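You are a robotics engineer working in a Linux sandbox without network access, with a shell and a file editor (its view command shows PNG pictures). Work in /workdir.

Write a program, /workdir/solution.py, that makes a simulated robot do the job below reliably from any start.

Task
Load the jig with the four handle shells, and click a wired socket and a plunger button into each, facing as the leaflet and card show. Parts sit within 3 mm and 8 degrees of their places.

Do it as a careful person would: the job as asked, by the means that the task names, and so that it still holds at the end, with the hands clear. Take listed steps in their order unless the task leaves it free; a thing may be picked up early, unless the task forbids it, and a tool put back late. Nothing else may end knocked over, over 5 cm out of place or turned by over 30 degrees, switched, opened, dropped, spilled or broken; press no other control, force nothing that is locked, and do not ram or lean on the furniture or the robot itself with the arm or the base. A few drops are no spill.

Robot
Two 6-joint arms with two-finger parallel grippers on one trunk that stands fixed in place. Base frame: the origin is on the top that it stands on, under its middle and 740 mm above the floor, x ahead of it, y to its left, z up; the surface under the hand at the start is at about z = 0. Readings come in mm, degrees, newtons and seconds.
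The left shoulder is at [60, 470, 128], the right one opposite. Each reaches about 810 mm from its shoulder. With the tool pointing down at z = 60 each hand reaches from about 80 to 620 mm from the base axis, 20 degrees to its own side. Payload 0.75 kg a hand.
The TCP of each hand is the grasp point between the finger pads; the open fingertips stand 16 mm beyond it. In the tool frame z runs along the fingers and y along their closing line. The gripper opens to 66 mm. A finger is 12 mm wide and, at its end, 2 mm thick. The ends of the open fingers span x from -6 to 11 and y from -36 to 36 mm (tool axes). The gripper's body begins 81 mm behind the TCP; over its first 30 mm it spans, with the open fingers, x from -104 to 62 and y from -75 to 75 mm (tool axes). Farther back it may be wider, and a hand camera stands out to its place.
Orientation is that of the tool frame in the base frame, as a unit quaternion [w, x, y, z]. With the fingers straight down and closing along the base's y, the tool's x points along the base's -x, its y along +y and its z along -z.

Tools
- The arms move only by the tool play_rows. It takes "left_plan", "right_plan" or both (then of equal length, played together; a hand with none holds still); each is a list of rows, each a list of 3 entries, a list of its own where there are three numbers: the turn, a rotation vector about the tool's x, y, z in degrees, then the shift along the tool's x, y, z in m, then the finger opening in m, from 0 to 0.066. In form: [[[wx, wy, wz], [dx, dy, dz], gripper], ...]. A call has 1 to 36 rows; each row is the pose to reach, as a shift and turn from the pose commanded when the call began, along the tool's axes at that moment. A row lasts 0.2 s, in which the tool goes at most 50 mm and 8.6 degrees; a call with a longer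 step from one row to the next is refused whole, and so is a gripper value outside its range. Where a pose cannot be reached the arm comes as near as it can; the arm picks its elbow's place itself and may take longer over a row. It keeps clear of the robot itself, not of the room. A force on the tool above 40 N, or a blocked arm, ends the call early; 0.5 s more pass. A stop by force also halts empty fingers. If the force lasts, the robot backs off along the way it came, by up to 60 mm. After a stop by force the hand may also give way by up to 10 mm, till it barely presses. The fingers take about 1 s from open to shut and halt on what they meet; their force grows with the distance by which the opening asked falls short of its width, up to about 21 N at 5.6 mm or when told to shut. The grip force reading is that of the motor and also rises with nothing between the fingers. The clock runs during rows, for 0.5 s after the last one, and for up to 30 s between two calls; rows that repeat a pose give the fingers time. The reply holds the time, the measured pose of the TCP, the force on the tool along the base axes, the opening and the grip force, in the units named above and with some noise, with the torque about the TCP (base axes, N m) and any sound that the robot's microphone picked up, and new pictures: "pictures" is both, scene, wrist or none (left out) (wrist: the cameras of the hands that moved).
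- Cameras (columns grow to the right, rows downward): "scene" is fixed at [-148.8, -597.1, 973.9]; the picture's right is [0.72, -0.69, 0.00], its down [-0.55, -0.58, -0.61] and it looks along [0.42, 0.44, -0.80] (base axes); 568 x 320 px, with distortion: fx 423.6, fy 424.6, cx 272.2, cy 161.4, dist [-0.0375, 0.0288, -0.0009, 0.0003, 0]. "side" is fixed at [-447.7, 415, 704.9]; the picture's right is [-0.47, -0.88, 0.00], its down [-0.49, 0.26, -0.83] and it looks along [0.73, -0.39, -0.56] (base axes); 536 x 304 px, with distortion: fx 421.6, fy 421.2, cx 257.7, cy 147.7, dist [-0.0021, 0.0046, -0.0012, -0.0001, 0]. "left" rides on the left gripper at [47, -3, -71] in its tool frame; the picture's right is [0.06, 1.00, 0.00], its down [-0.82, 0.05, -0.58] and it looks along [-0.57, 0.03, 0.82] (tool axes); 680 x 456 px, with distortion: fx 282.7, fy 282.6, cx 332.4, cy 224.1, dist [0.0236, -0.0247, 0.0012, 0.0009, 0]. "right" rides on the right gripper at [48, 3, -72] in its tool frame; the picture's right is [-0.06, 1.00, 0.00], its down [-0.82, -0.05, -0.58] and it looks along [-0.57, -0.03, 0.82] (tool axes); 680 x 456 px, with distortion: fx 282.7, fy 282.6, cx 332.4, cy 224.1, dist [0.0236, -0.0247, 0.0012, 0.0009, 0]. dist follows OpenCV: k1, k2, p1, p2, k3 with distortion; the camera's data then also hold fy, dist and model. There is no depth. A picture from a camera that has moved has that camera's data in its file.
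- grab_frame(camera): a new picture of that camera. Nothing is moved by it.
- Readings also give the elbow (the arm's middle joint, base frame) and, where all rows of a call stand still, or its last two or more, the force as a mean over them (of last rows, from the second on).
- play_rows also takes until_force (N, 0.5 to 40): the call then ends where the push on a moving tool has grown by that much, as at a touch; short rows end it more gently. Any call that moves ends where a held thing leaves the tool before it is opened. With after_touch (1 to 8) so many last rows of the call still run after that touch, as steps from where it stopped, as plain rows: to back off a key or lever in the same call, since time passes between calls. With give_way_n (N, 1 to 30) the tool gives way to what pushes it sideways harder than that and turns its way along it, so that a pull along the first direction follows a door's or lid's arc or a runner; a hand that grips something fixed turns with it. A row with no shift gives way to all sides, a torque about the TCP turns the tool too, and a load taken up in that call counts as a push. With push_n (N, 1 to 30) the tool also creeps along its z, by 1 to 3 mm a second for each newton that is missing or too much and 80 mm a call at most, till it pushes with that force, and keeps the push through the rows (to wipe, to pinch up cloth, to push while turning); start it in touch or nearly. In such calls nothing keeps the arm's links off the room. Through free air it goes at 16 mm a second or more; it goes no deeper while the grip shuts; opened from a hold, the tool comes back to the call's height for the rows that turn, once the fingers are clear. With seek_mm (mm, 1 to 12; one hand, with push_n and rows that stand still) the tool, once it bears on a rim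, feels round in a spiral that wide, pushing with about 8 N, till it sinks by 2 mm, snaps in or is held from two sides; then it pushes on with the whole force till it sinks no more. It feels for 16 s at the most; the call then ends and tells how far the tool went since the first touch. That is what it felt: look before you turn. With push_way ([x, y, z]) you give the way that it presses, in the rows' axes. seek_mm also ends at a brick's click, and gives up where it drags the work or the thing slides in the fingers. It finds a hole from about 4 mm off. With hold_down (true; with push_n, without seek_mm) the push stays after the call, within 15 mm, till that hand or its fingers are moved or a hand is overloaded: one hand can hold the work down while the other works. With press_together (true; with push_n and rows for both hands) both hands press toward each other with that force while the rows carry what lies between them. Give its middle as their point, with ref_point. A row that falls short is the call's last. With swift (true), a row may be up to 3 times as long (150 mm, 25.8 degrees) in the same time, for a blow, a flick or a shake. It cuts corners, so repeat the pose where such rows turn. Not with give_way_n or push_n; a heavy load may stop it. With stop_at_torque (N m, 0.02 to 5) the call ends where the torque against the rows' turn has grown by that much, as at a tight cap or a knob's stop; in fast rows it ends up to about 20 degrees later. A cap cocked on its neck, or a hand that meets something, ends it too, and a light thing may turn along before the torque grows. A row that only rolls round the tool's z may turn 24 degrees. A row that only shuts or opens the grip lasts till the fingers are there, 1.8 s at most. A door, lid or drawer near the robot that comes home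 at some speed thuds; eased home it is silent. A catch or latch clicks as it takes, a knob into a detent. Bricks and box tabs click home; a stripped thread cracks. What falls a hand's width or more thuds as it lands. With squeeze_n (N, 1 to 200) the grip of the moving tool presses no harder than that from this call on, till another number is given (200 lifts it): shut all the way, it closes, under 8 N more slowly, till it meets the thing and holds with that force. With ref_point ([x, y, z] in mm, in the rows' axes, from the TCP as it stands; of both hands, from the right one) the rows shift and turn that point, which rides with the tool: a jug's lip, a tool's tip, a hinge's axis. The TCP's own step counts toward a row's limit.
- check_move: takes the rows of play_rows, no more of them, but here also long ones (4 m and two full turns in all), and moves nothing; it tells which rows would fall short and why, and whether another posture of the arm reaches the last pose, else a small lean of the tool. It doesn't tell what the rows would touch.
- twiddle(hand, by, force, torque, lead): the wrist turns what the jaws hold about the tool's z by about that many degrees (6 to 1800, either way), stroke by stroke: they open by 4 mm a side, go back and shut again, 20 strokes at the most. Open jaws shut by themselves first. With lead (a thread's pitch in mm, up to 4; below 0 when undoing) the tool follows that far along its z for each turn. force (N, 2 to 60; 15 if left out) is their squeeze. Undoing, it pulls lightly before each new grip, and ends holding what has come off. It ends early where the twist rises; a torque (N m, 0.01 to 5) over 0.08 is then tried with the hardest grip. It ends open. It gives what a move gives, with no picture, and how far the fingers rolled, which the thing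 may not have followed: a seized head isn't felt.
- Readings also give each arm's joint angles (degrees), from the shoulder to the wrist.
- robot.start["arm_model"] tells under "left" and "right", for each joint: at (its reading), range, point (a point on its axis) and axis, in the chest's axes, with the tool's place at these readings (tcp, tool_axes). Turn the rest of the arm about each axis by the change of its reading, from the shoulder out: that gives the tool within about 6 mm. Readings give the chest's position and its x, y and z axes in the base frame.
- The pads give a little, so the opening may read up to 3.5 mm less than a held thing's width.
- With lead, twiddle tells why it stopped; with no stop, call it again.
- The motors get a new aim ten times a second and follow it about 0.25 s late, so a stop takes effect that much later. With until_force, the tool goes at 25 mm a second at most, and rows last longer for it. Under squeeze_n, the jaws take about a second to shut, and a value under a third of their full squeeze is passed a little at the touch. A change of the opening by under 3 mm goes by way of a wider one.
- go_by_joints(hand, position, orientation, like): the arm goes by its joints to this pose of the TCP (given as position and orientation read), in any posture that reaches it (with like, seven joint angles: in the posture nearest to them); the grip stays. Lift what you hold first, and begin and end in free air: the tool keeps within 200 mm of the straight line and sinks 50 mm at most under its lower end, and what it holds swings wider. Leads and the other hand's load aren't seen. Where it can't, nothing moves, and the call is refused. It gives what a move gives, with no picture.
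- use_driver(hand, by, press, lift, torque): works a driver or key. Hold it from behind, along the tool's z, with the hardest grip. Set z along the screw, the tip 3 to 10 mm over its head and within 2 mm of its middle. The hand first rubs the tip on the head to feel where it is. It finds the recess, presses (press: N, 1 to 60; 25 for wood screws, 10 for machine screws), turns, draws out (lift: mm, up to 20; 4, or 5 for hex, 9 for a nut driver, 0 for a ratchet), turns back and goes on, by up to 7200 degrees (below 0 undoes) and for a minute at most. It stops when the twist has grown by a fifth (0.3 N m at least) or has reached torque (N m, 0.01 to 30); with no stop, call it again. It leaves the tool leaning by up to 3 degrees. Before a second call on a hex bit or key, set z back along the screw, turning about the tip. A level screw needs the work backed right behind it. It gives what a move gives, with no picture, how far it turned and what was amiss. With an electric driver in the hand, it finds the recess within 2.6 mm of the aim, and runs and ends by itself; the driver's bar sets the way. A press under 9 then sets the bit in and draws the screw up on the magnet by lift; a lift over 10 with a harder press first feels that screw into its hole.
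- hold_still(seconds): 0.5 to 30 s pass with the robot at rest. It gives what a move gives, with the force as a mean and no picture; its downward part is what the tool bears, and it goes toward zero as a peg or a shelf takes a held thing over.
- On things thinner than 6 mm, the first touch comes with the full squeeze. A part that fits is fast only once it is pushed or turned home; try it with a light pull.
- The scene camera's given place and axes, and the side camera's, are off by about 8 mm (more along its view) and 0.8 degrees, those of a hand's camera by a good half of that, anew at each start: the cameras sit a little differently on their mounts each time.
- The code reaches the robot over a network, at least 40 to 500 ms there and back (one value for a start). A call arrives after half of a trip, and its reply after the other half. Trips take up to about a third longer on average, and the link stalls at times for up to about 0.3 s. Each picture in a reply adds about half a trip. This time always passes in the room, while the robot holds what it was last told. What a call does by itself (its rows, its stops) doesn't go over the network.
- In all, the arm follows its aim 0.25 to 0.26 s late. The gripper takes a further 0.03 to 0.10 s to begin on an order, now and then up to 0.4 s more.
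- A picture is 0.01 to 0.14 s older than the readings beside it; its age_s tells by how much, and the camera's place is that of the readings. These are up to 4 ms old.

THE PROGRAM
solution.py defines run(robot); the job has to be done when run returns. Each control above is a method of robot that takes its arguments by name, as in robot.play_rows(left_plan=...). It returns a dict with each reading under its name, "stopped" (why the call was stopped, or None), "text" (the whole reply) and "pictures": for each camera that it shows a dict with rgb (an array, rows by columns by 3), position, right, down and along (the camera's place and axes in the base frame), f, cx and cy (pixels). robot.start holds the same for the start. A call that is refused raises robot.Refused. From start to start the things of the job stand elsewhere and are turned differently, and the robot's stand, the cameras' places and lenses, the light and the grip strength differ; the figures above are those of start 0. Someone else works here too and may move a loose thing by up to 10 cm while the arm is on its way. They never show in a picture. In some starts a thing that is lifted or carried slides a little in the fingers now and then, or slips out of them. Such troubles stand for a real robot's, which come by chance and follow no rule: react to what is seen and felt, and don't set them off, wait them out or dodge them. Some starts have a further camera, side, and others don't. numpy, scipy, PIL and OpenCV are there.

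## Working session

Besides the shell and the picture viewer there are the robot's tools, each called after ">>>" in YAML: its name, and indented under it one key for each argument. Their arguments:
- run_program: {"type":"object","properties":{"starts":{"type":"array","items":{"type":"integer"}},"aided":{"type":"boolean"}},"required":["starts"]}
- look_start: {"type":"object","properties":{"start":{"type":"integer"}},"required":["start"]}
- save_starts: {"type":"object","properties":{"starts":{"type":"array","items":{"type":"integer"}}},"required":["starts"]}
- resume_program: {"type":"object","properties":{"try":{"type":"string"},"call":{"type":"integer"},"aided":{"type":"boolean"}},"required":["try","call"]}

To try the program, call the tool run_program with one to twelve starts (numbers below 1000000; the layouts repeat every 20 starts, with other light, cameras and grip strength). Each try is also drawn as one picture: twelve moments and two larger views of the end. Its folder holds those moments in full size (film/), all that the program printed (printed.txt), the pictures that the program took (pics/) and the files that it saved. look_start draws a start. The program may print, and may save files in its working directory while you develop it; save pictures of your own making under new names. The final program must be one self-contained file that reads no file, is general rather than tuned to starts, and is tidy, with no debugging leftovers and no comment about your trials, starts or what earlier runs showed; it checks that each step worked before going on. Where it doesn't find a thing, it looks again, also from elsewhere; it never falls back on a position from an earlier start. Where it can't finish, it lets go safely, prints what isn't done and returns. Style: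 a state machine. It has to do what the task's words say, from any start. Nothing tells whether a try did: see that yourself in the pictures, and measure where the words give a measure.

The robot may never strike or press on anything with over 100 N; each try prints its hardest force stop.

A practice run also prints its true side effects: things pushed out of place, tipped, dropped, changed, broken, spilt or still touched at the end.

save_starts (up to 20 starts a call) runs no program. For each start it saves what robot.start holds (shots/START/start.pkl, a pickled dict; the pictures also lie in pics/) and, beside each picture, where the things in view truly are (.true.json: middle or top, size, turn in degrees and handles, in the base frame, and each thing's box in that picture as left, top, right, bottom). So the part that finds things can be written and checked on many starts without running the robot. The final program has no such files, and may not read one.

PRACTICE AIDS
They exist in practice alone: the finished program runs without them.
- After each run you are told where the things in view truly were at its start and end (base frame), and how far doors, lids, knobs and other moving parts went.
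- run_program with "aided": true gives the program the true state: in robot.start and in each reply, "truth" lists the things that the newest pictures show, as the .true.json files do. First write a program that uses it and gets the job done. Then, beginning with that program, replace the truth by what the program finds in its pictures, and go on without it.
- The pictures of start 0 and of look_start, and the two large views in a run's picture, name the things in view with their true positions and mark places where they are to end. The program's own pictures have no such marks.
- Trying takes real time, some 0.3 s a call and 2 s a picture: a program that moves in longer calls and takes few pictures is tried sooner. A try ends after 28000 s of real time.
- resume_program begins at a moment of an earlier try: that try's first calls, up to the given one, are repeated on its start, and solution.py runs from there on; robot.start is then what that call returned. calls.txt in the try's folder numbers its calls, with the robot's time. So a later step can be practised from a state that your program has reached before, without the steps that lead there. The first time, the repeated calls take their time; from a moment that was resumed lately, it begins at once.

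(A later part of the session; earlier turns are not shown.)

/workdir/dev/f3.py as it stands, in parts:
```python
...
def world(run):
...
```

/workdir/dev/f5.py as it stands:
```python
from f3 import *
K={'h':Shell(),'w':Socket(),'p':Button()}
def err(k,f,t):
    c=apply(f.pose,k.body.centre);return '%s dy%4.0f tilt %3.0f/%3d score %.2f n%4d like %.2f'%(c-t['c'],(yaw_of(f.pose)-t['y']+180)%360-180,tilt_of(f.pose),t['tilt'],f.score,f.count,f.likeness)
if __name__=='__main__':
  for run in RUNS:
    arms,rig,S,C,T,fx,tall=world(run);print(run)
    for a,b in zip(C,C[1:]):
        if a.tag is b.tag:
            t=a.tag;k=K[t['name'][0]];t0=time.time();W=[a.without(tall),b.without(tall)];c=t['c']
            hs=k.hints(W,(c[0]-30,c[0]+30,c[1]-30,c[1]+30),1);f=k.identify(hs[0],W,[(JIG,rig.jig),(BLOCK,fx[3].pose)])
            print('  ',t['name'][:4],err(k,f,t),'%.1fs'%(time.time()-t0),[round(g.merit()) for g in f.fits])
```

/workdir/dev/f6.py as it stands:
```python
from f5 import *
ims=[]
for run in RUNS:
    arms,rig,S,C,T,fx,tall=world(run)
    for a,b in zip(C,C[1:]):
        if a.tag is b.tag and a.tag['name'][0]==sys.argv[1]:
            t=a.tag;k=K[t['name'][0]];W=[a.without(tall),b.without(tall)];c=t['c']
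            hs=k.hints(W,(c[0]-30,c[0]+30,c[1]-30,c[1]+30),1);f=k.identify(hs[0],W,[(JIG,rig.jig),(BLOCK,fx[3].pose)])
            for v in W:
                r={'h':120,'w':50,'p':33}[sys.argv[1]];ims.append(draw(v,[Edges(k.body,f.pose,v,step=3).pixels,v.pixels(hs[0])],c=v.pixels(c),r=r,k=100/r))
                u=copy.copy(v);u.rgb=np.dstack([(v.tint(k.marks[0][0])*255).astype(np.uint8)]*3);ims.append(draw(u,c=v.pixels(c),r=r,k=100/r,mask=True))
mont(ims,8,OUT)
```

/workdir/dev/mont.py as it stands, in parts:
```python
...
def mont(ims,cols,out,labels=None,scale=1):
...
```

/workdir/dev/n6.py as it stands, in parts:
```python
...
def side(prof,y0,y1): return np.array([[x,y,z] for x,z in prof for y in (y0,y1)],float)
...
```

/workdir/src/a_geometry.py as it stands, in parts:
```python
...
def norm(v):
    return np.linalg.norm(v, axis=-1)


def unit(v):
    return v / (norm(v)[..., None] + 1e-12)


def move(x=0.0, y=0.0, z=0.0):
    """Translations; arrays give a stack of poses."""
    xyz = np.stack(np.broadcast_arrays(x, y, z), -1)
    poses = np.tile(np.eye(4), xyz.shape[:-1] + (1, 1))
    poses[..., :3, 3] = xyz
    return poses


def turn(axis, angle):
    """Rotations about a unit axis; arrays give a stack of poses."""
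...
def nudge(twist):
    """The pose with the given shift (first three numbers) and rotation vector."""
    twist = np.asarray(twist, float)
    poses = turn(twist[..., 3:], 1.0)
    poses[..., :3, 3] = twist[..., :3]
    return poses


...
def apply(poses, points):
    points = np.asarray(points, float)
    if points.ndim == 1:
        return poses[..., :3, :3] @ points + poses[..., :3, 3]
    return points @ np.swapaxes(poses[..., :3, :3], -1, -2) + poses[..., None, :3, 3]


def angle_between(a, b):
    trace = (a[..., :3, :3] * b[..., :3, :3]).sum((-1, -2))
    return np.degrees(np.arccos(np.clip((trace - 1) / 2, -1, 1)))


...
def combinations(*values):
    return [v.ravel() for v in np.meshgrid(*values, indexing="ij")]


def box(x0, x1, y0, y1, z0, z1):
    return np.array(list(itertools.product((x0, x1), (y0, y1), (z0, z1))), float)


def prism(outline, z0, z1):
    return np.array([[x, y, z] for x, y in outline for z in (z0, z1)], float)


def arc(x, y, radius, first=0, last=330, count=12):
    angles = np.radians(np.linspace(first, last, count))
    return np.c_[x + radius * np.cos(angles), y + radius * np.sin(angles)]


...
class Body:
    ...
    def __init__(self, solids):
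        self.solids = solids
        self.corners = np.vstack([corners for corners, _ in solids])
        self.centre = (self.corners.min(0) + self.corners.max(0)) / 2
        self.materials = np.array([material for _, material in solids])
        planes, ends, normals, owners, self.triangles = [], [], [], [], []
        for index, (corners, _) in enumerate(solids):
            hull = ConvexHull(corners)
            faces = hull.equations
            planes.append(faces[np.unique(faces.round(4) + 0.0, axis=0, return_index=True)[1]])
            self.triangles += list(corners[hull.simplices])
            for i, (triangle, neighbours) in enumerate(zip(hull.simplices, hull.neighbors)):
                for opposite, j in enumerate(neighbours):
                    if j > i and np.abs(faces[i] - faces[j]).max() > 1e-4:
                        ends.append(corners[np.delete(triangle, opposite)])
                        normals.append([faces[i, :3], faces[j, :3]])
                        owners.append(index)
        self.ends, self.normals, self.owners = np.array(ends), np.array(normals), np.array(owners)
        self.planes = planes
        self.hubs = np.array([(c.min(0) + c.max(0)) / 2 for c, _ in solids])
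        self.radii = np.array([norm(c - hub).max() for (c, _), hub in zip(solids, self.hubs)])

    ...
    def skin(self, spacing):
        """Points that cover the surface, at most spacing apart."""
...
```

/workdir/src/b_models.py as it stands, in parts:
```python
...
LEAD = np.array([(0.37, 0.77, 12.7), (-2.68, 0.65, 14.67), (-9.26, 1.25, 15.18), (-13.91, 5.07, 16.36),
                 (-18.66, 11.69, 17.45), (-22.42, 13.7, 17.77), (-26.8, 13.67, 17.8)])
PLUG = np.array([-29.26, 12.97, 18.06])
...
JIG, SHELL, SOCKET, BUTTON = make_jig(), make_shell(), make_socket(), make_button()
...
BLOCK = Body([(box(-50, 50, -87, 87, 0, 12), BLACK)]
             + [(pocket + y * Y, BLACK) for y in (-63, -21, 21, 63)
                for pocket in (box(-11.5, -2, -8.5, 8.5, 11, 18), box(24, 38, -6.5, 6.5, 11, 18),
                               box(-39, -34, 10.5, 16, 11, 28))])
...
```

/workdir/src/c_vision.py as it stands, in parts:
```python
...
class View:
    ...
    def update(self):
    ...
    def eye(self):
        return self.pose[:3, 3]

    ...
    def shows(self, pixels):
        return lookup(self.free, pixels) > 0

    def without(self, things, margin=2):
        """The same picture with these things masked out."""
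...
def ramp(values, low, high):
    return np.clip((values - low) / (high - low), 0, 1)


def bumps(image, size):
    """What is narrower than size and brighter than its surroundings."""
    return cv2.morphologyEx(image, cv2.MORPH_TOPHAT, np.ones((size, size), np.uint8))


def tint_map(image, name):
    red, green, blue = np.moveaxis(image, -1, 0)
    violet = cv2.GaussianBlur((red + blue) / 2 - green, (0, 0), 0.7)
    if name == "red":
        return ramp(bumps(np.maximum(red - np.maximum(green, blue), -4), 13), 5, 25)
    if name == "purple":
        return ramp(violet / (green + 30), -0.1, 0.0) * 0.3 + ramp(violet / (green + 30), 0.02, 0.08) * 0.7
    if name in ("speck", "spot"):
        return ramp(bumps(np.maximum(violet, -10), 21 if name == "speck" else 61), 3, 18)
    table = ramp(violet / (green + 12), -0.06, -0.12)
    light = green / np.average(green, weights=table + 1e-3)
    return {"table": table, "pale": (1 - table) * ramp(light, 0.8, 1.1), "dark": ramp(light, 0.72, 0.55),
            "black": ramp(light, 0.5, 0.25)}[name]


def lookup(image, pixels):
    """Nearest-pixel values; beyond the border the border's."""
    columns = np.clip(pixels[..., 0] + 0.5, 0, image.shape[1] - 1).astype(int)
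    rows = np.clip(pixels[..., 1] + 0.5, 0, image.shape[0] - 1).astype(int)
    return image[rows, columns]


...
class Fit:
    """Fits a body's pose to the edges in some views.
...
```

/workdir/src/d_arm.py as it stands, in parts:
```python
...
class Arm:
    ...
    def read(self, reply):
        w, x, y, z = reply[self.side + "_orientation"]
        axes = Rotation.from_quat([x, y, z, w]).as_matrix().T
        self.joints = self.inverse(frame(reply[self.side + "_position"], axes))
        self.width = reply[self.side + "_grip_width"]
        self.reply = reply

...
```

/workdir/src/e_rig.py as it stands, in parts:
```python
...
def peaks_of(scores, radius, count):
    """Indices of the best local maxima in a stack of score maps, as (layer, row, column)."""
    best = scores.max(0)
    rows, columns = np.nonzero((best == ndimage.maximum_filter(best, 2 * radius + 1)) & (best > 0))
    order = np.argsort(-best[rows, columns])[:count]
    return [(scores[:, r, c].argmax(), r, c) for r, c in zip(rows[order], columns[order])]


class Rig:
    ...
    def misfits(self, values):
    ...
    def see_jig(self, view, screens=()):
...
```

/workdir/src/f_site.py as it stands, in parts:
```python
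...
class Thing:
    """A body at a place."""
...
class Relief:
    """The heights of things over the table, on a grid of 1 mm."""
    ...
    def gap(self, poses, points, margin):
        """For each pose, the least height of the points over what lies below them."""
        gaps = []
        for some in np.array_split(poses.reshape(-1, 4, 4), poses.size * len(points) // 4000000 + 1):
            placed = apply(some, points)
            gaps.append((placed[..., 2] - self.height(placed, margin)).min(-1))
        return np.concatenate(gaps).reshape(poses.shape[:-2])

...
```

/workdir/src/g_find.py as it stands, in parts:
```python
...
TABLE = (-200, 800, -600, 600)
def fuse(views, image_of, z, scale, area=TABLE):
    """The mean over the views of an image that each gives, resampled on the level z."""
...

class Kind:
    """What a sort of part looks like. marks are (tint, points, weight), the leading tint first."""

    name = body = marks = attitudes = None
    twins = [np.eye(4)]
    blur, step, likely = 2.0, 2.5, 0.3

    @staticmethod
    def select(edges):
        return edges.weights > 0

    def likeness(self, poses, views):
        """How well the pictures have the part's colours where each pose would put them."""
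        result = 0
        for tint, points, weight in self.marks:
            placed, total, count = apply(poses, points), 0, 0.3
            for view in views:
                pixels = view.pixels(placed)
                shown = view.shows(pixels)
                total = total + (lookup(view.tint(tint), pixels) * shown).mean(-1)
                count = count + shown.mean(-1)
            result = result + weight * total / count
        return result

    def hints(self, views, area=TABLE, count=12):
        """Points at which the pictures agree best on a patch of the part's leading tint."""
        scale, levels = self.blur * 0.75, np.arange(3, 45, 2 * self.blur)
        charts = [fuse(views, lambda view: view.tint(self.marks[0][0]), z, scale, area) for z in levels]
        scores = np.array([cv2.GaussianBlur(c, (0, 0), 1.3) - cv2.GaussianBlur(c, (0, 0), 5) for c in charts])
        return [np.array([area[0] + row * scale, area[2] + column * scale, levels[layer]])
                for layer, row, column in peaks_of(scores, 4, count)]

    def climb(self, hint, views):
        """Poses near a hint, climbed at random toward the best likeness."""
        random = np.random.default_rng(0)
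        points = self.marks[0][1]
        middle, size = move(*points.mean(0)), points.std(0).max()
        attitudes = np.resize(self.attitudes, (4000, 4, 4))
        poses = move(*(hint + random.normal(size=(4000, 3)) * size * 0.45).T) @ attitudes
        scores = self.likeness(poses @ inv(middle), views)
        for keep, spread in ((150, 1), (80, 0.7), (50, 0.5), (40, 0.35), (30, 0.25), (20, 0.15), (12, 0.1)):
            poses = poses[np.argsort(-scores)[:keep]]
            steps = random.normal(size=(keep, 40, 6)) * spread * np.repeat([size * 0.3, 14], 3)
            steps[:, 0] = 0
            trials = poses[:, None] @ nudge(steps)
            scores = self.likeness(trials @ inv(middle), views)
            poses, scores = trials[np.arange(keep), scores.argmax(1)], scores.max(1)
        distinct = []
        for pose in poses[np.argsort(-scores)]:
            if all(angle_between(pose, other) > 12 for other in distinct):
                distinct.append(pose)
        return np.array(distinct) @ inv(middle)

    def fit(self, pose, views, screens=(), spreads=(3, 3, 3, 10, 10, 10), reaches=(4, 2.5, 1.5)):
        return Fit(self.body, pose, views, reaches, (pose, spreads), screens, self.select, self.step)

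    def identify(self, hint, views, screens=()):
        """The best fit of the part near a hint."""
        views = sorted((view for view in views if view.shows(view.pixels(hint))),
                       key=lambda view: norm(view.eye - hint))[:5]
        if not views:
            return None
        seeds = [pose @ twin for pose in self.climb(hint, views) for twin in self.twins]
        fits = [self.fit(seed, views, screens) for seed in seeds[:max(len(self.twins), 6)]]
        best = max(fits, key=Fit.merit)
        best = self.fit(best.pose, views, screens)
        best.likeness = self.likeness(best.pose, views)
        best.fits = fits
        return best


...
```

View /workdir/v/m.png

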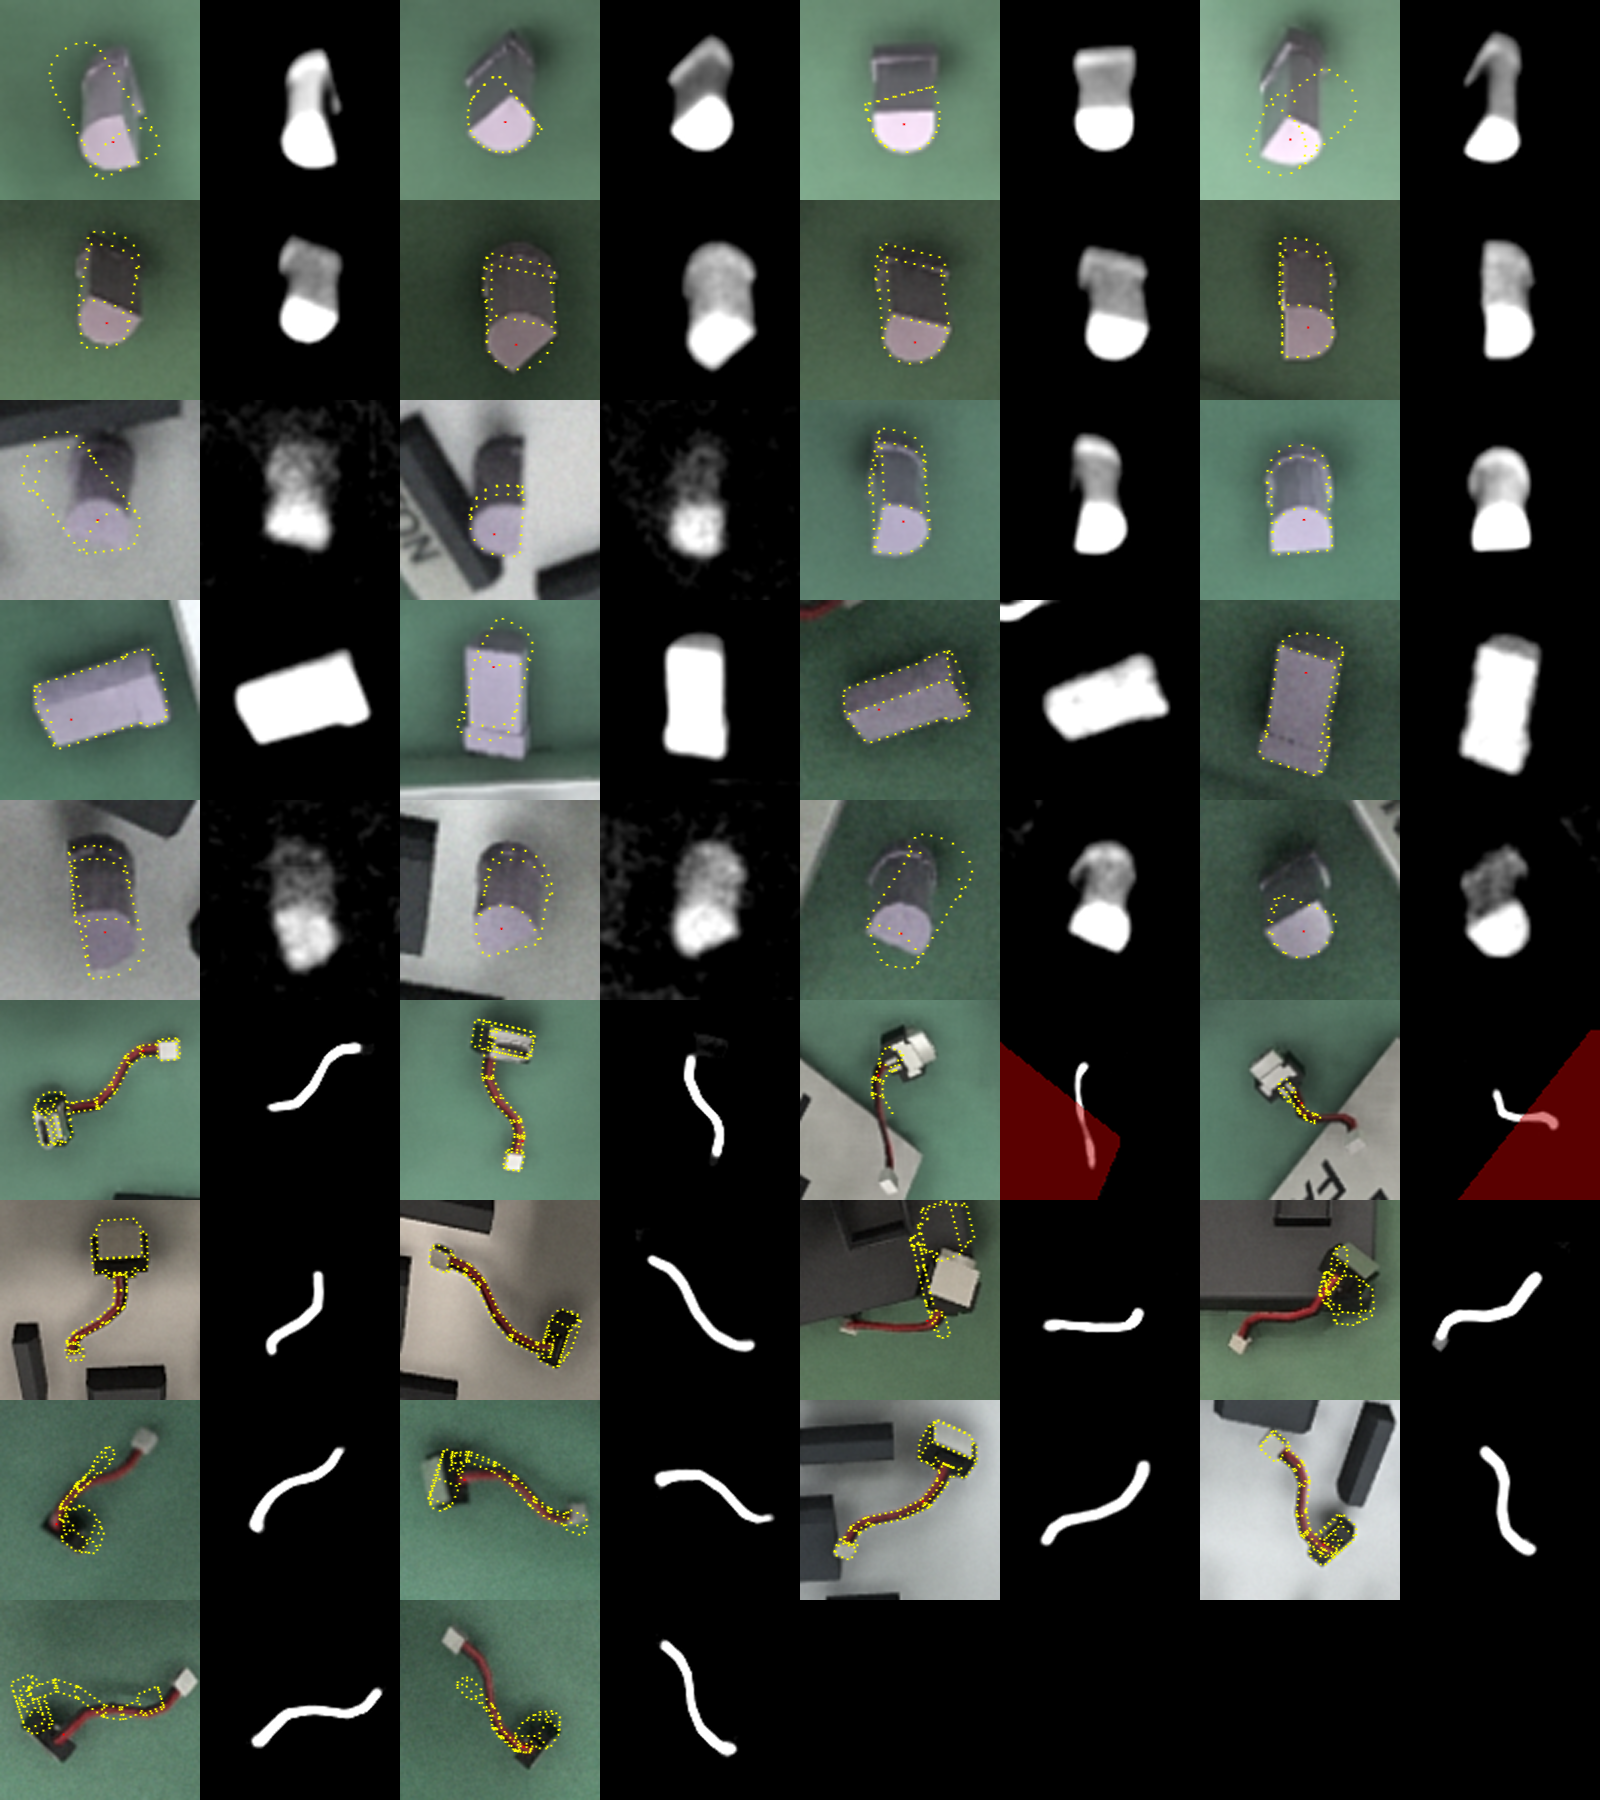

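```bash
cd /workdir; python - <<'E'
p='src/c_vision.py';s=open(p).read()
s=s.replace('''    if name in ("speck", "spot"):
        return ramp(bumps(np.maximum(violet, -10), 21 if name == "speck" else 61), 3, 18)
''','''    if name == "lead":
        apart = cv2.distanceTransform((tint_map(image, "red") < 0.45).astype(np.uint8), cv2.DIST_L2, 3)
        return 1 / (1 + apart / 3)
    if name == "speck":
        return ramp(bumps(np.maximum(violet, -10), 21), 3, 18)
    if name == "spot":
        return ramp(bumps(np.maximum(cv2.GaussianBlur(violet, (0, 0), 0.7), -12), 61), 2, 8)
''')
open(p,'w').write(s)
p='src/g_find.py';s=open(p).read()
a=s.index("class Kind:")
s=s[:a]+'''class Kind:
    """What a sort of part looks like.

    marks are (tint, points, weight), the leading one first; attitudes are those it may rest in,
    give or take sway; twins are the turns that leave it looking nearly the same.
    """

    name = body = sign = marks = attitudes = None
    twins, sway, blur, step = [np.eye(4)], (14, 14, 14), 2.0, 2.5

    @staticmethod
    def select(edges):
        return edges.weights > 0

    def likeness(self, poses, views, ground):
        """How well the pictures have the part's colours where each pose would put them."""
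        result = -0.12 * np.minimum(np.abs(ground.gap(poses, self.body.feet, 0)) / 5, 1)
        for tint, points, weight in self.marks:
            placed, total, count = apply(poses, points), 0, 0.3
            for view in views:
                pixels = view.pixels(placed)
                shown = view.shows(pixels)
                values = ((lookup(view.tint(tint), pixels) - 0.4) * shown).mean(-1)
                if tint == self.marks[0][0]:
                    # A part that is seen end on explains less of the picture.
                    rays = unit(placed[..., 0, :] - view.eye)[..., None, :]
                    across = norm(np.cross(placed - placed.mean(-2, keepdims=True), rays))
                    values *= (across ** 2).mean(-1) ** 0.5 / norm(points.std(0))
                total, count = total + values, count + shown.mean(-1)
            result = result + weight * total / count / 0.6
        return result

    def hints(self, views, area=TABLE, count=12):
        """Points at which the pictures agree best on a patch of the part's tint."""
        scale, levels = self.blur * 0.75, np.arange(3, 45, 2 * self.blur)
        charts = [fuse(views, lambda view: view.tint(self.sign), z, scale, area) for z in levels]
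        scores = np.array([cv2.GaussianBlur(c, (0, 0), 1.3) - cv2.GaussianBlur(c, (0, 0), 5) for c in charts])
        return [np.array([area[0] + row * scale, area[2] + column * scale, levels[layer]])
                for layer, row, column in peaks_of(scores, 4, count)]

    def climb(self, hint, views, ground):
        """Poses near a hint, climbed at random toward the best likeness."""
        random, points = np.random.default_rng(0), self.marks[0][1]
        middle, size = points.mean(0), points.std(0).max()
        anchors = (points[random.integers(len(points), size=12000)] - middle) * random.random((12000, 1)) ** 0.5
        poses = (move(*(hint + random.normal(size=(12000, 3)) * self.blur * 0.6).T)
                 @ np.resize(self.attitudes, (12000, 4, 4)) @ move(*-anchors.T))
        scores = self.likeness(poses @ move(*-middle), views, ground)
        for keep, spread in zip((200, 120, 80, 60, 40, 30, 24, 16), 0.72 ** np.arange(8)):
            poses = poses[np.argsort(-scores)[:keep]]
            steps = random.normal(size=(keep, 50, 6)) * spread * np.r_[np.full(3, size * 0.2), self.sway]
            steps[:, 0] = 0
            trials = poses[:, None] @ nudge(steps)
            scores = self.likeness(trials @ move(*-middle), views, ground)
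            poses, scores = trials[np.arange(keep), scores.argmax(1)], scores.max(1)
        distinct = []
        for pose in poses[np.argsort(-scores)]:
            if all(angle_between(pose, other) > 8 for other in distinct):
                distinct.append(pose)
        return np.array(distinct) @ move(*-middle)

    def fit(self, pose, views, screens=(), spreads=(3, 3, 3, 10, 10, 10), reaches=(4, 2.5, 1.5)):
        return Fit(self.body, pose, views, reaches, (pose, spreads), screens, self.select, self.step)

    def identify(self, hint, views, ground, screens=()):
        """The best fit of the part near a hint."""
        views = sorted((view for view in views if view.shows(view.pixels(hint))),
                       key=lambda view: norm(view.eye - hint))[:5]
        if not views:
            return None
        fits = [self.fit(seed, views, screens) for seed in self.climb(hint, views, ground)[:6]]
        for _ in range(2):
            best = max(fits, key=Fit.merit)
            fits += [self.fit(best.pose @ twin, views, screens) for twin in self.twins]
        best = max(fits, key=Fit.merit)
        best.likeness = self.likeness(best.pose, views, ground)
        best.fits = fits
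        return best


class Shell(Kind):
    name, body, sign = "handle shell", SHELL, "purple"
    marks = [("purple", SHELL.skin(16.0)[::4] * [0.98, 0.96, 0.96], 1.0)]
    attitudes = turn(Z, np.arange(0, 360, 6))
    twins, sway, blur, step = turn(Z, [0, 180]), (6, 4, 8), 10.0, 5.0

    @staticmethod
    def select(edges):
        return (edges.outward[:, 2] > 0.5) & (edges.points[:, 2] > 4)


class Socket(Kind):
    name, body, sign = "wired socket", SOCKET, "red"
    marks = [("lead", np.vstack([LEAD[1:], (LEAD[1:] + LEAD[:-1]) / 2]), 0.7),
             ("black", box(-2, 2, -5.5, 5.5, 5, 9.5), 0.15), ("pale", PLUG + 0.8 * np.eye(3), 0.15)]
    attitudes = nudge(np.c_[np.zeros((12000, 3)), Rotation.random(12000, 0).as_rotvec(degrees=True)])


class Button(Kind):
    name, body, sign = "plunger button", BUTTON, "speck"
    marks = [("spot", np.vstack([prism(arc(0, 0, 3.9, 0, 315, 8), *ends) for ends in ((0.5, 18.6), (6, 13))]), 1.0)]
    attitudes = np.concatenate([turn(Z, np.arange(0, 360, 10)) @ turn(X, tip) for tip in (0, 90)])
    twins = np.concatenate([end @ turn(Z, np.arange(0, 360, 45))
                            for end in (np.eye(4), move(z=19.15) @ turn(X, 180))])
    sway = (6, 6, 6)
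'''
open(p,'w').write(s)
p='src/a_geometry.py';s=open(p).read()
s=s.replace('''        self.materials = np''','''        self.feet = self.corners[np.unique((self.corners @ (box(-1, 1, -1, 1, -1, 1).T)).argmax(0))]
        self.materials = np''')
s=s.replace("self.corners[np.unique((self.corners @ (box(-1, 1, -1, 1, -1, 1).T)).argmax(0))]","self.corners[np.unique((self.corners @ combinations(*[(-1, 0.01, 1)] * 3)).argmax(0))]")
open(p,'w').write(s)
for p in ('dev/f5.py','dev/f6.py'):
    s=open(p).read()
    s=s.replace("W=[a.without(tall),b.without(tall)]","W=[a,b]").replace("k.identify(hs[0],W,","k.identify(hs[0],W,ground,").replace("=world(run)","=world(run);ground=Relief(fx+[Thing(JIG,rig.jig)])").replace("for g in f.fits]","for g in f.fits][:22]")
    open(p,'w').write(s)
E
cd dev; python f5.py
```

```text
012_start23
   hand [-1.29  0.93 -0.18] dy  -0 tilt  10/ 10 score 0.79 n 442 like 0.65 0.5s [-8, 92, -40, 164, 13, 195, 34]
   plun [-0.57  1.28  0.41] dy   0 tilt   1/  0 score 0.66 n 164 like 0.49 0.6s [6, -4, -5, 51, -5, -3, 51, 3, 0, -5, 0, -1, 1, 11, -7, -8, 1, 2, 12, 7, -5, -3]
   plun [-0.55  1.01  0.23] dy  -1 tilt   1/  0 score 0.64 n 154 like 0.44 0.6s [-11, 4, 12, 5, 13, 5, 14, 2, 1, 7, 3, -3, 3, 45, -2, -5, 2, 0, 10, 11, -5, -6]
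   wire [-1.05  1.14  0.07] dy  -1 tilt 157/157 score 0.63 n 346 like 0.64 0.3s [53, 92, 96, 27, 95, 95]
   wire [-0.57  0.3   0.54] dy 128 tilt  88/ 90 score 0.52 n 324 like 0.54 0.3s [54, 48, 19, 55, 54]
012_start25
   plun [-1.3   0.96 -1.11] dy   0 tilt   0/  0 score 0.66 n 146 like 0.50 0.6s [-18, 6, 1, 5, -6, -9, 7, -17, 4, 3, 6, 42, 19, -12, -5, -9, -4, -13, -9, -7, 8, 6]
   plun [-2.1  -0.27 -0.53] dy   0 tilt   7/  0 score 0.50 n 163 like 0.51 0.6s [-9, -9, 25, -2, -3, -5, 20, -8, -17, -5, -2, -7, -4, -12, -6, -10, -10, -3, 12, -11, -6, -16]
   wire [-1.22  0.09 -0.51] dy  -1 tilt  29/ 29 score 0.71 n 348 like 0.68 0.3s [123, 126, 124, 125, 125]
   wire [-1.19  0.05 -1.81] dy   0 tilt  49/ 50 score 0.70 n 364 like 0.57 0.3s [126, 126, 126, 36, -21, -22, 125, 125]
012_start27
   wire [-0.38  0.45 -3.61] dy  -0 tilt  64/ 65 score 0.62 n 354 like 0.63 0.3s [84, 95, 71, 92, -32, -25, 96, 97]
   plun [-0.97  0.13 -2.83] dy   2 tilt   1/  0 score 0.64 n 111 like 0.35 0.6s [-1, 13, 2, -3, 32, 4, 31, -2, 2, -2, 15, 4, -1, 11, 0, -4, -2, -5, 13, 7, -2, -3]
   wire [-0.18 -0.54 -1.96] dy  -0 tilt  12/ 12 score 0.67 n 357 like 0.65 0.3s [107, 114, -13, 104, -15, 115, 115]
   plun [ 0.44  0.33 -1.63] dy   0 tilt   1/  0 score 0.65 n 154 like 0.45 0.6s [3, 7, 42, 0, -3, 9, 47, 23, 10, -1, 8, -4, 1, 13, 3, -10, -1, 6, 10, 4, 0, -12]
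   plun [ 0.25  0.18 -2.91] dy  -0 tilt  91/ 91 score 0.77 n 154 like 0.64 0.5s [20, 34, 37, 46, 9, 15, 56, 5, 24, 33, 9, 6, 7, 17, 24, 23, 19, 15, 64, 3, 17, 8]
012_start39
   hand [-0.21 -0.23 -1.02] dy  -0 tilt   8/  8 score 0.77 n 496 like 0.71 0.4s [96, 170, 10, 208, 45, 207, 43]
   plun [-0.26 -0.84 -1.49] dy   1 tilt  91/ 91 score 0.73 n 153 like 0.74 0.5s [12, 35, 35, 41, 8, 52, 21, 5, 20, 35, 13, 17, 7, 21, 19, 14, 14, 1, 58, 21, 13, 11]
   plun [ 0.12 -0.69 -1.63] dy   2 tilt   0/  0 score 0.67 n 116 like 0.43 0.6s [24, 13, -6, -5, 37, -8, 37, 10, 1, 7, -7, -6, 11, 12, -8, -8, -6, 5, 10, 6, -2, -11]
   plun [-0.21 -1.   -1.09] dy  -1 tilt   1/  0 score 0.61 n 146 like 0.48 0.6s [10, 16, 37, 7, 27, 6, 37, 5, 4, -1, -13, -4, -1, 9, -13, -10, -10, 0, 5, 0, -14, -8]
   wire [-0.37 -0.66 -0.67] dy  -0 tilt  28/ 29 score 0.66 n 350 like 0.72 0.3s [108, 39, 109, 109, -5, 109, 109, 109]
```

```bash
cd /workdir/dev; cat > f7.py <<'E'
from f5 import *
for run in RUNS:
    os.remove(f'cache_{run}.pkl');arms,rig,S,C,T,fx,tall=world(run);ground=Relief(fx+[Thing(JIG,rig.jig)]);print(run)
    n0=len(rig.sightings);print('  ',np.round(norm(rig.misfits(rig.values[None])[0]),1));v0=rig.values.copy()
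    def zs():
        out=[]
        for a,b in zip(C,C[1:]):
            if a.tag is b.tag:
                a.update();b.update();t=a.tag;k=K[t['name'][0]];W=[a,b];c=t['c']
                f=k.identify(k.hints(W,(c[0]-30,c[0]+30,c[1]-30,c[1]+30),1)[0],W,ground,[(JIG,rig.jig),(BLOCK,fx[3].pose)]);out.append('%s %.1f(%.2f)'%(a.arm.side[0],apply(f.pose,k.body.centre)[2]-t['c'][2],f.score))
        print('   z',out)
    zs()
    for v in C:
        f=rig.see_jig(v)
        if f: print('    ',v.arm.side,'%.2f %d'%(f.score,f.count),end='')
    print('\n  ',np.round(norm(rig.misfits(rig.values[None])[0]),1));print('  ',(rig.values-v0)[3:].reshape(2,15));zs()
E
python f7.py
```

```text
012_start23
   [0.9 1.2 0.7 0.9 1.2 0.6 1.  1.1 1.6 1.4 4.  1.3 1.1 1.2 1.  1.4 0.8 2.  1.4]
   z ['l -0.2(0.79)', 'l 0.4(0.66)', 'l 0.2(0.64)', 'r 0.1(0.63)', 'r 0.5(0.52)']
     left 0.91 290     left 0.83 240     left 0.92 241     left 0.93 241     left 0.74 126     left 0.91 107
   [1.  1.2 1.  0.9 2.  1.3 1.  1.1 1.7 1.8 4.4 1.4 1.9 1.5 1.  1.4 0.8 2.  1.4 1.7 1.3 2.  1.  2.1 2.3]
   [[-0.08  0.06 -0.11 -0.06  0.05 -0.16  0.41  0.06 -0.2   0.07 -0.19 -0.03 -0.08  0.49  0.02]
 [ 0.04 -0.    0.    0.    0.   -0.01  0.01 -0.    0.    0.   -0.01 -0.    0.08 -0.49  0.  ]]
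   z ['l -0.1(0.69)', 'l 0.3(0.66)', 'l 0.5(0.51)', 'r 0.1(0.62)', 'r 0.6(0.52)']
012_start25
   [0.8 0.4 0.7 1.  0.7 0.4 0.7 0.6 0.8 0.8 1.2 1.4 1.6 0.6 1.  1.  2.  1.8 1.6 2.2 1.7]
   z ['r -1.1(0.66)', 'r -0.5(0.50)', 'r -0.5(0.71)', 'r -1.8(0.70)']
     right 0.88 263     right 0.81 443     right 0.90 274     right 0.87 204     right 0.89 291     right 0.84 437     right 0.87 506
   [0.8 1.  0.7 1.2 0.7 0.4 1.2 1.1 0.8 0.8 1.2 1.4 1.6 0.6 1.6 1.4 1.8 1.8 2.4 2.6 1.7 2.3 1.5 1.7 1.9 1.9 2.7 2.4]
   [[ 0.02  0.   -0.    0.   -0.   -0.    0.    0.   -0.    0.   -0.   -0.   -0.13 -0.19 -0.  ]
 [-0.08  0.03 -0.05 -0.03  0.07 -0.15 -0.1   0.05  0.03  0.01 -0.09 -0.02  0.13  0.19  0.09]]
   z ['r -0.9(0.66)', 'r 0.1(0.61)', 'r -0.3(0.71)', 'r -1.6(0.69)']
012_start27
   [0.7 0.6 2.2 1.2 0.6 0.6 0.9 0.8 3.6 2.3 1.7 2.2 2.3 1.8 2.8 2.1 1.8 2.  2.1 3.7]
   z ['l -3.6(0.62)', 'l -2.8(0.64)', 'r -2.0(0.67)', 'r -1.6(0.65)', 'r -2.9(0.77)']
     left 0.85 178     left 0.57 244     left 0.77 569     left 0.76 514     right 0.79 545     right 0.91 605     right 0.97 114     right 0.86 398     right 0.84 265
   [1.2 1.6 2.2 1.4 1.1 1.2 2.  2.  4.9 2.9 1.3 1.9 2.4 2.5 3.3 1.7 3.3 1.9 2.3 3.9 3.8 6.1 2.2 3.2 2.3 2.7 1.1 3.6 2.6]
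   [[ 0.03 -0.24  0.2   0.1   0.14  0.05  0.01  0.07  0.08 -0.    0.07  0.02  0.36 -0.71  0.32]
 [ 0.13  0.03 -0.19 -0.08  0.15  0.11  0.03  0.24  0.16  0.07  0.03  0.   -0.36  0.71 -0.  ]]
   z ['l -1.9(0.61)', 'l -1.0(0.64)', 'r -1.2(0.67)', 'r -0.7(0.53)', 'r -2.1(0.75)']
012_start39
   [0.3 0.9 0.9 1.9 0.5 0.5 0.8 0.7 2.2 1.7 1.4 0.8 1.  0.9 1.3 1.  0.8 1.8 1.9 0.4]
   z ['l -1.0(0.77)', 'r -1.5(0.73)', 'r -1.6(0.67)', 'r -1.1(0.61)', 'r -0.7(0.66)']
     left 0.79 263     left 0.81 306     right 0.87 389     right 0.90 413     right 0.90 501     right 0.85 610     right 0.85 348     right 0.88 266
   [0.5 2.  0.9 2.  0.6 0.6 1.9 1.9 2.3 2.  2.  1.3 1.1 0.9 1.7 0.9 1.3 1.7 1.8 0.6 1.7 2.2 2.2 1.6 2.7 2.1 1.3 2.9]
   [[-0.02 -0.02 -0.04  0.05  0.07 -0.03 -0.01  0.07  0.02  0.02 -0.    0.    0.02 -0.02  0.06]
 [ 0.03 -0.   -0.09 -0.03  0.04  0.02  0.2   0.2   0.24  0.03 -0.03 -0.01 -0.02  0.02 -0.22]]
   z ['l -0.8(0.77)', 'r -0.9(0.73)', 'r -1.1(0.68)', 'r -0.5(0.61)', 'r -0.4(0.66)']
```

```bash
cd /workdir/dev; cat > f8.py <<'E'
from f5 import *
for run in RUNS:
    arms,rig,S,C,T,fx,tall=world(run);ground=Relief(fx+[Thing(JIG,rig.jig)]);print(run);found=[]
    for key in 'hwp':
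        k=K[key];W=[v.without([f for f in found if f.body is SHELL]) for v in S] if key=='p' else S;t0=time.time()
        for h in k.hints(W,count=12):
            if any(norm(apply(f.pose,f.body.skin(3.0))-h).min()<(14 if f.body is SHELL and key!='w' else 7) for f in found): continue
            f=k.identify(h,W,ground,[(JIG,rig.jig),(BLOCK,fx[3].pose)])
            if f is None: continue
            c=apply(f.pose,k.body.centre);t=min([t for t in T if t['name'][0]==key],key=lambda t:norm(t['c']-c));ok=norm(t['c']-c)<12
            if ok: found.append(Thing(k.body,f.pose));print('  ',key,err(k,f,t))
            else: print('     x',key,c.round(),'%.2f n%d like %.2f'%(f.score,f.count,f.likeness))
        print('  %.1fs'%(time.time()-t0))
E
python f8.py
```

```text
012_start23
   h [-0.54  1.05 -1.34] dy  -0 tilt   0/  0 score 0.62 n 715 like 0.58
   h [-0.74  0.65  1.66] dy   1 tilt   2/  0 score 0.53 n 557 like 0.59
   h [-0.93  0.71 -0.47] dy  -0 tilt   9/ 10 score 0.63 n 693 like 0.68
   h [-1.31  0.74 -0.78] dy   0 tilt   1/  0 score 0.57 n 582 like 0.63
     x h [558. 236.  62.] 0.59 n14 like 0.32
     x h [ 379. -235.   36.] 0.10 n378 like -0.22
     x h [ 405. -230.   29.] 0.16 n577 like -0.19
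     x h [ 390. -230.   31.] 0.18 n642 like -0.18
     x h [307. -60.  37.] 0.16 n733 like -0.21
     x h [ 364. -214.   31.] 0.12 n552 like -0.16
     x h [353. -34.  26.] 0.15 n732 like -0.15
     x h [407. 443. -58.] 0.09 n465 like -0.08
  11.0s
   w [-1.56  0.81 -0.89] dy  -2 tilt  34/ 29 score 0.64 n 384 like 0.65
   w [-1.47  0.65  0.31] dy  -4 tilt  30/ 29 score 0.61 n 374 like 0.64
   w [-2.35  1.5  -1.67] dy   1 tilt 153/157 score 0.64 n 348 like 0.35
   w [-2.43 -2.46  5.74] dy -15 tilt  19/ 29 score 0.47 n 365 like 0.21
   w [ 1.91 -2.18  4.87] dy 108 tilt 128/ 90 score 0.51 n 123 like 0.18
     x w [485. -79.  22.] 0.25 n326 like -0.06
     x w [482. -71.  21.] 0.31 n305 like -0.02
     x w [489. -95.  33.] 0.20 n366 like -0.27
     x w [476. -58.  21.] 0.25 n338 like -0.11
  6.5s
   p [-2.18  0.8  -1.39] dy  -8 tilt   3/  0 score 0.66 n 141 like 0.45
   p [-1.87  1.31 -1.13] dy  -3 tilt   1/  0 score 0.69 n 149 like 0.45
   p [-1.76  0.77 -0.43] dy  -4 tilt   2/  0 score 0.67 n 172 like 0.32
   p [-0.79  0.59 -0.51] dy  -2 tilt   3/  0 score 0.66 n 170 like 0.26
     x p [ 452. -282.    5.] 0.79 n35 like 0.34
     x p [ 296. -241.   -0.] 0.84 n15 like 0.51
     x p [256. -98.   7.] 0.61 n122 like 0.40
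  8.8s
012_start25
   h [-1.21  0.87 -0.94] dy   0 tilt   0/  0 score 0.67 n 706 like 0.57
   h [-0.69  0.5   0.02] dy   0 tilt  15/ 15 score 0.70 n 555 like 0.59
   h [-0.95  0.63 -0.97] dy   0 tilt   0/  0 score 0.61 n 603 like 0.55
   h [-0.73 -0.07 -1.29] dy  -0 tilt   1/  0 score 0.60 n 557 like 0.62
     x h [ 340. -357.   35.] 0.08 n543 like -0.15
     x h [ 253. -125.   30.] 0.14 n637 like -0.25
     x h [ 348. -343.   28.] 0.11 n548 like -0.16
     x h [ 345. -346.   28.] 0.11 n617 like -0.23
     x h [ 263. -176.   29.] 0.21 n624 like -0.20
     x h [-189.   43.   21.] 0.00 n0 like -0.00
     x h [   5. -493.   17.] 0.00 n0 like -0.00
     x h [  25. -406.   15.] 0.00 n0 like -0.00
  9.9s
   w [-0.26  0.49 -0.76] dy  -2 tilt  48/ 50 score 0.57 n 379 like 0.73
   w [-0.38 -0.09 -0.47] dy   0 tilt  28/ 29 score 0.68 n 412 like 0.61
   w [-0.61  0.35 -0.82] dy  -1 tilt  31/ 29 score 0.63 n 396 like 0.65
   w [-0.26  0.43  0.88] dy  -2 tilt  29/ 29 score 0.64 n 364 like 0.70
     x w [ 169. -401.   14.] 0.12 n339 like 0.04
     x w [365. -16.  20.] 0.19 n332 like 0.06
     x w [ 152. -157.   15.] 0.12 n291 like 0.02
     x w [179. -59.  13.] 0.17 n385 like -0.01
  6.1s
   p [-0.06 -0.01  0.31] dy   3 tilt   1/  0 score 0.68 n 140 like 0.40
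   p [-0.5   0.13 -0.76] dy  -2 tilt   2/  0 score 0.71 n 148 like 0.33
   p [-0.15  0.14 -0.77] dy  -0 tilt   1/  0 score 0.66 n 146 like 0.46
   p [-0.27  0.38  0.03] dy  -0 tilt   1/  0 score 0.69 n 163 like 0.43
  5.8s
012_start27
     x h [59. 19. 18.] 0.18 n220 like 0.39
   h [1.56 0.64 2.99] dy  -1 tilt  10/  0 score 0.39 n 509 like 0.34
     x h [424. 109.  14.] 0.34 n483 like 0.37
   h [-0.14  1.46 -1.72] dy   0 tilt   1/  0 score 0.46 n 565 like 0.49
     x h [ 282. -312.   36.] 0.11 n658 like -0.26
     x h [ 271. -305.   32.] 0.12 n549 like -0.16
     x h [ 297. -312.   33.] 0.10 n573 like -0.20
     x h [248. -75.  26.] 0.20 n752 like -0.14
     x h [ 273. -302.   27.] 0.11 n560 like -0.15
     x h [ 272. -142.   27.] 0.12 n743 like -0.12
     x h [142.  48.  41.] 0.12 n267 like 0.12
     x h [ 308. -143.   24.] 0.16 n644 like -0.10
  11.9s
   w [-0.49  0.26 -0.84] dy  -0 tilt  11/ 12 score 0.66 n 382 like 0.66
   w [-0.39  0.16 -0.31] dy  -2 tilt  31/ 29 score 0.62 n 351 like 0.59
   w [-0.24  1.26 -0.07] dy  -1 tilt  66/ 65 score 0.58 n 432 like 0.55
   w [-0.15  0.83 -0.31] dy  -2 tilt  32/ 29 score 0.62 n 382 like 0.46
     x w [ 276. -119.   -2.] 0.00 n0 like 0.10
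     x w [291. -89.  12.] 0.48 n151 like 0.18
     x w [ 284. -116.    3.] 0.39 n46 like 0.10
     x w [291. -91.  40.] 0.27 n414 like -0.02
  5.9s
     x p [124. -10.   7.] 0.41 n133 like 0.80
   p [ 0.62  0.83 -0.26] dy  -0 tilt  89/ 91 score 0.88 n 153 like 0.77
     x p [357. 107.   9.] 0.43 n142 like 0.81
     x p [ 91. -10.   7.] 0.28 n160 like 0.82
   p [0.18 0.66 0.03] dy  -3 tilt   0/  0 score 0.72 n 157 like 0.30
   p [ 1.64 -0.3  -1.45] dy   6 tilt   8/  0 score 0.62 n 147 like 0.34
     x p [103.  66.  16.] 0.27 n145 like 0.73
     x p [441. 118.  22.] 0.38 n123 like 0.75
  9.6s
012_start39
   h [ 0.73 -0.83 -1.81] dy   0 tilt   4/  0 score 0.55 n 579 like 0.63
   h [-0.31 -0.4   0.85] dy  -0 tilt   9/  8 score 0.60 n 706 like 0.67
   h [-4.32 -3.57  0.96] dy   1 tilt   6/  0 score 0.45 n 147 like 0.60
   h [-0.01 -0.56 -0.91] dy  -1 tilt   3/  0 score 0.56 n 566 like 0.69
     x h [200. -34.  31.] 0.15 n533 like -0.17
     x h [ 182. -306.   28.] 0.13 n515 like -0.21
     x h [ 201. -291.   37.] 0.10 n412 like -0.16
     x h [573. 633.  27.] 0.00 n126 like -0.11
     x h [ -43. -492.   75.] 0.00 n0 like -0.12
     x h [ 194. -131.   33.] 0.17 n673 like -0.18
     x h [225. 102. -10.] 0.24 n216 like 0.13
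     x h [ 185. -291.   31.] 0.13 n488 like -0.18
  9.7s
   w [-0.94 -0.49 -0.15] dy   0 tilt  30/ 29 score 0.64 n 447 like 0.68
   w [-0.67 -0.17 -0.46] dy  -1 tilt  30/ 29 score 0.62 n 433 like 0.67
   w [-1.08 -0.68  0.08] dy  -3 tilt  31/ 29 score 0.64 n 321 like 0.38
   w [-0.42 -1.22  0.16] dy  -0 tilt  30/ 29 score 0.64 n 232 like 0.29
     x w [ 352. -340.   17.] 0.33 n244 like 0.37
     x w [ 316. -190.   29.] 0.29 n434 like -0.15
     x w [ 240. -448.   28.] 0.27 n250 like -0.12
     x w [ 316. -188.   32.] 0.31 n404 like -0.08
  5.2s
   p [-0.67  0.11 -0.48] dy   2 tilt   6/  0 score 0.71 n 122 like 0.30
   p [-0.16 -1.    0.02] dy   1 tilt   0/  0 score 0.63 n 140 like 0.37
   p [-1.22 -0.43 -0.64] dy  -0 tilt 100/ 91 score 0.87 n 163 like 0.82
   p [-0.16 -0.63  0.11] dy  -4 tilt   2/  0 score 0.79 n 132 like 0.49
     x p [103. -87.  32.] 0.45 n150 like -0.09
     x p [ 343. -335.   25.] 0.40 n87 like -0.01
  6.9s
```

```bash
cd /workdir/dev; cat > f9.py <<'E'
from f5 import *
arms,rig,S,C,T,fx,tall=world(RUNS[2]);ims=[]
for v in [S[i] for i in (0,3,4,5,6,12,13,14)]:
    ims+=[v.rgb[:,:,::-1],(v.tint('purple')*255).astype(np.uint8)]
mont(ims,4,OUT,scale=.55)
E
python f9.py
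```

```text
(no output)
```

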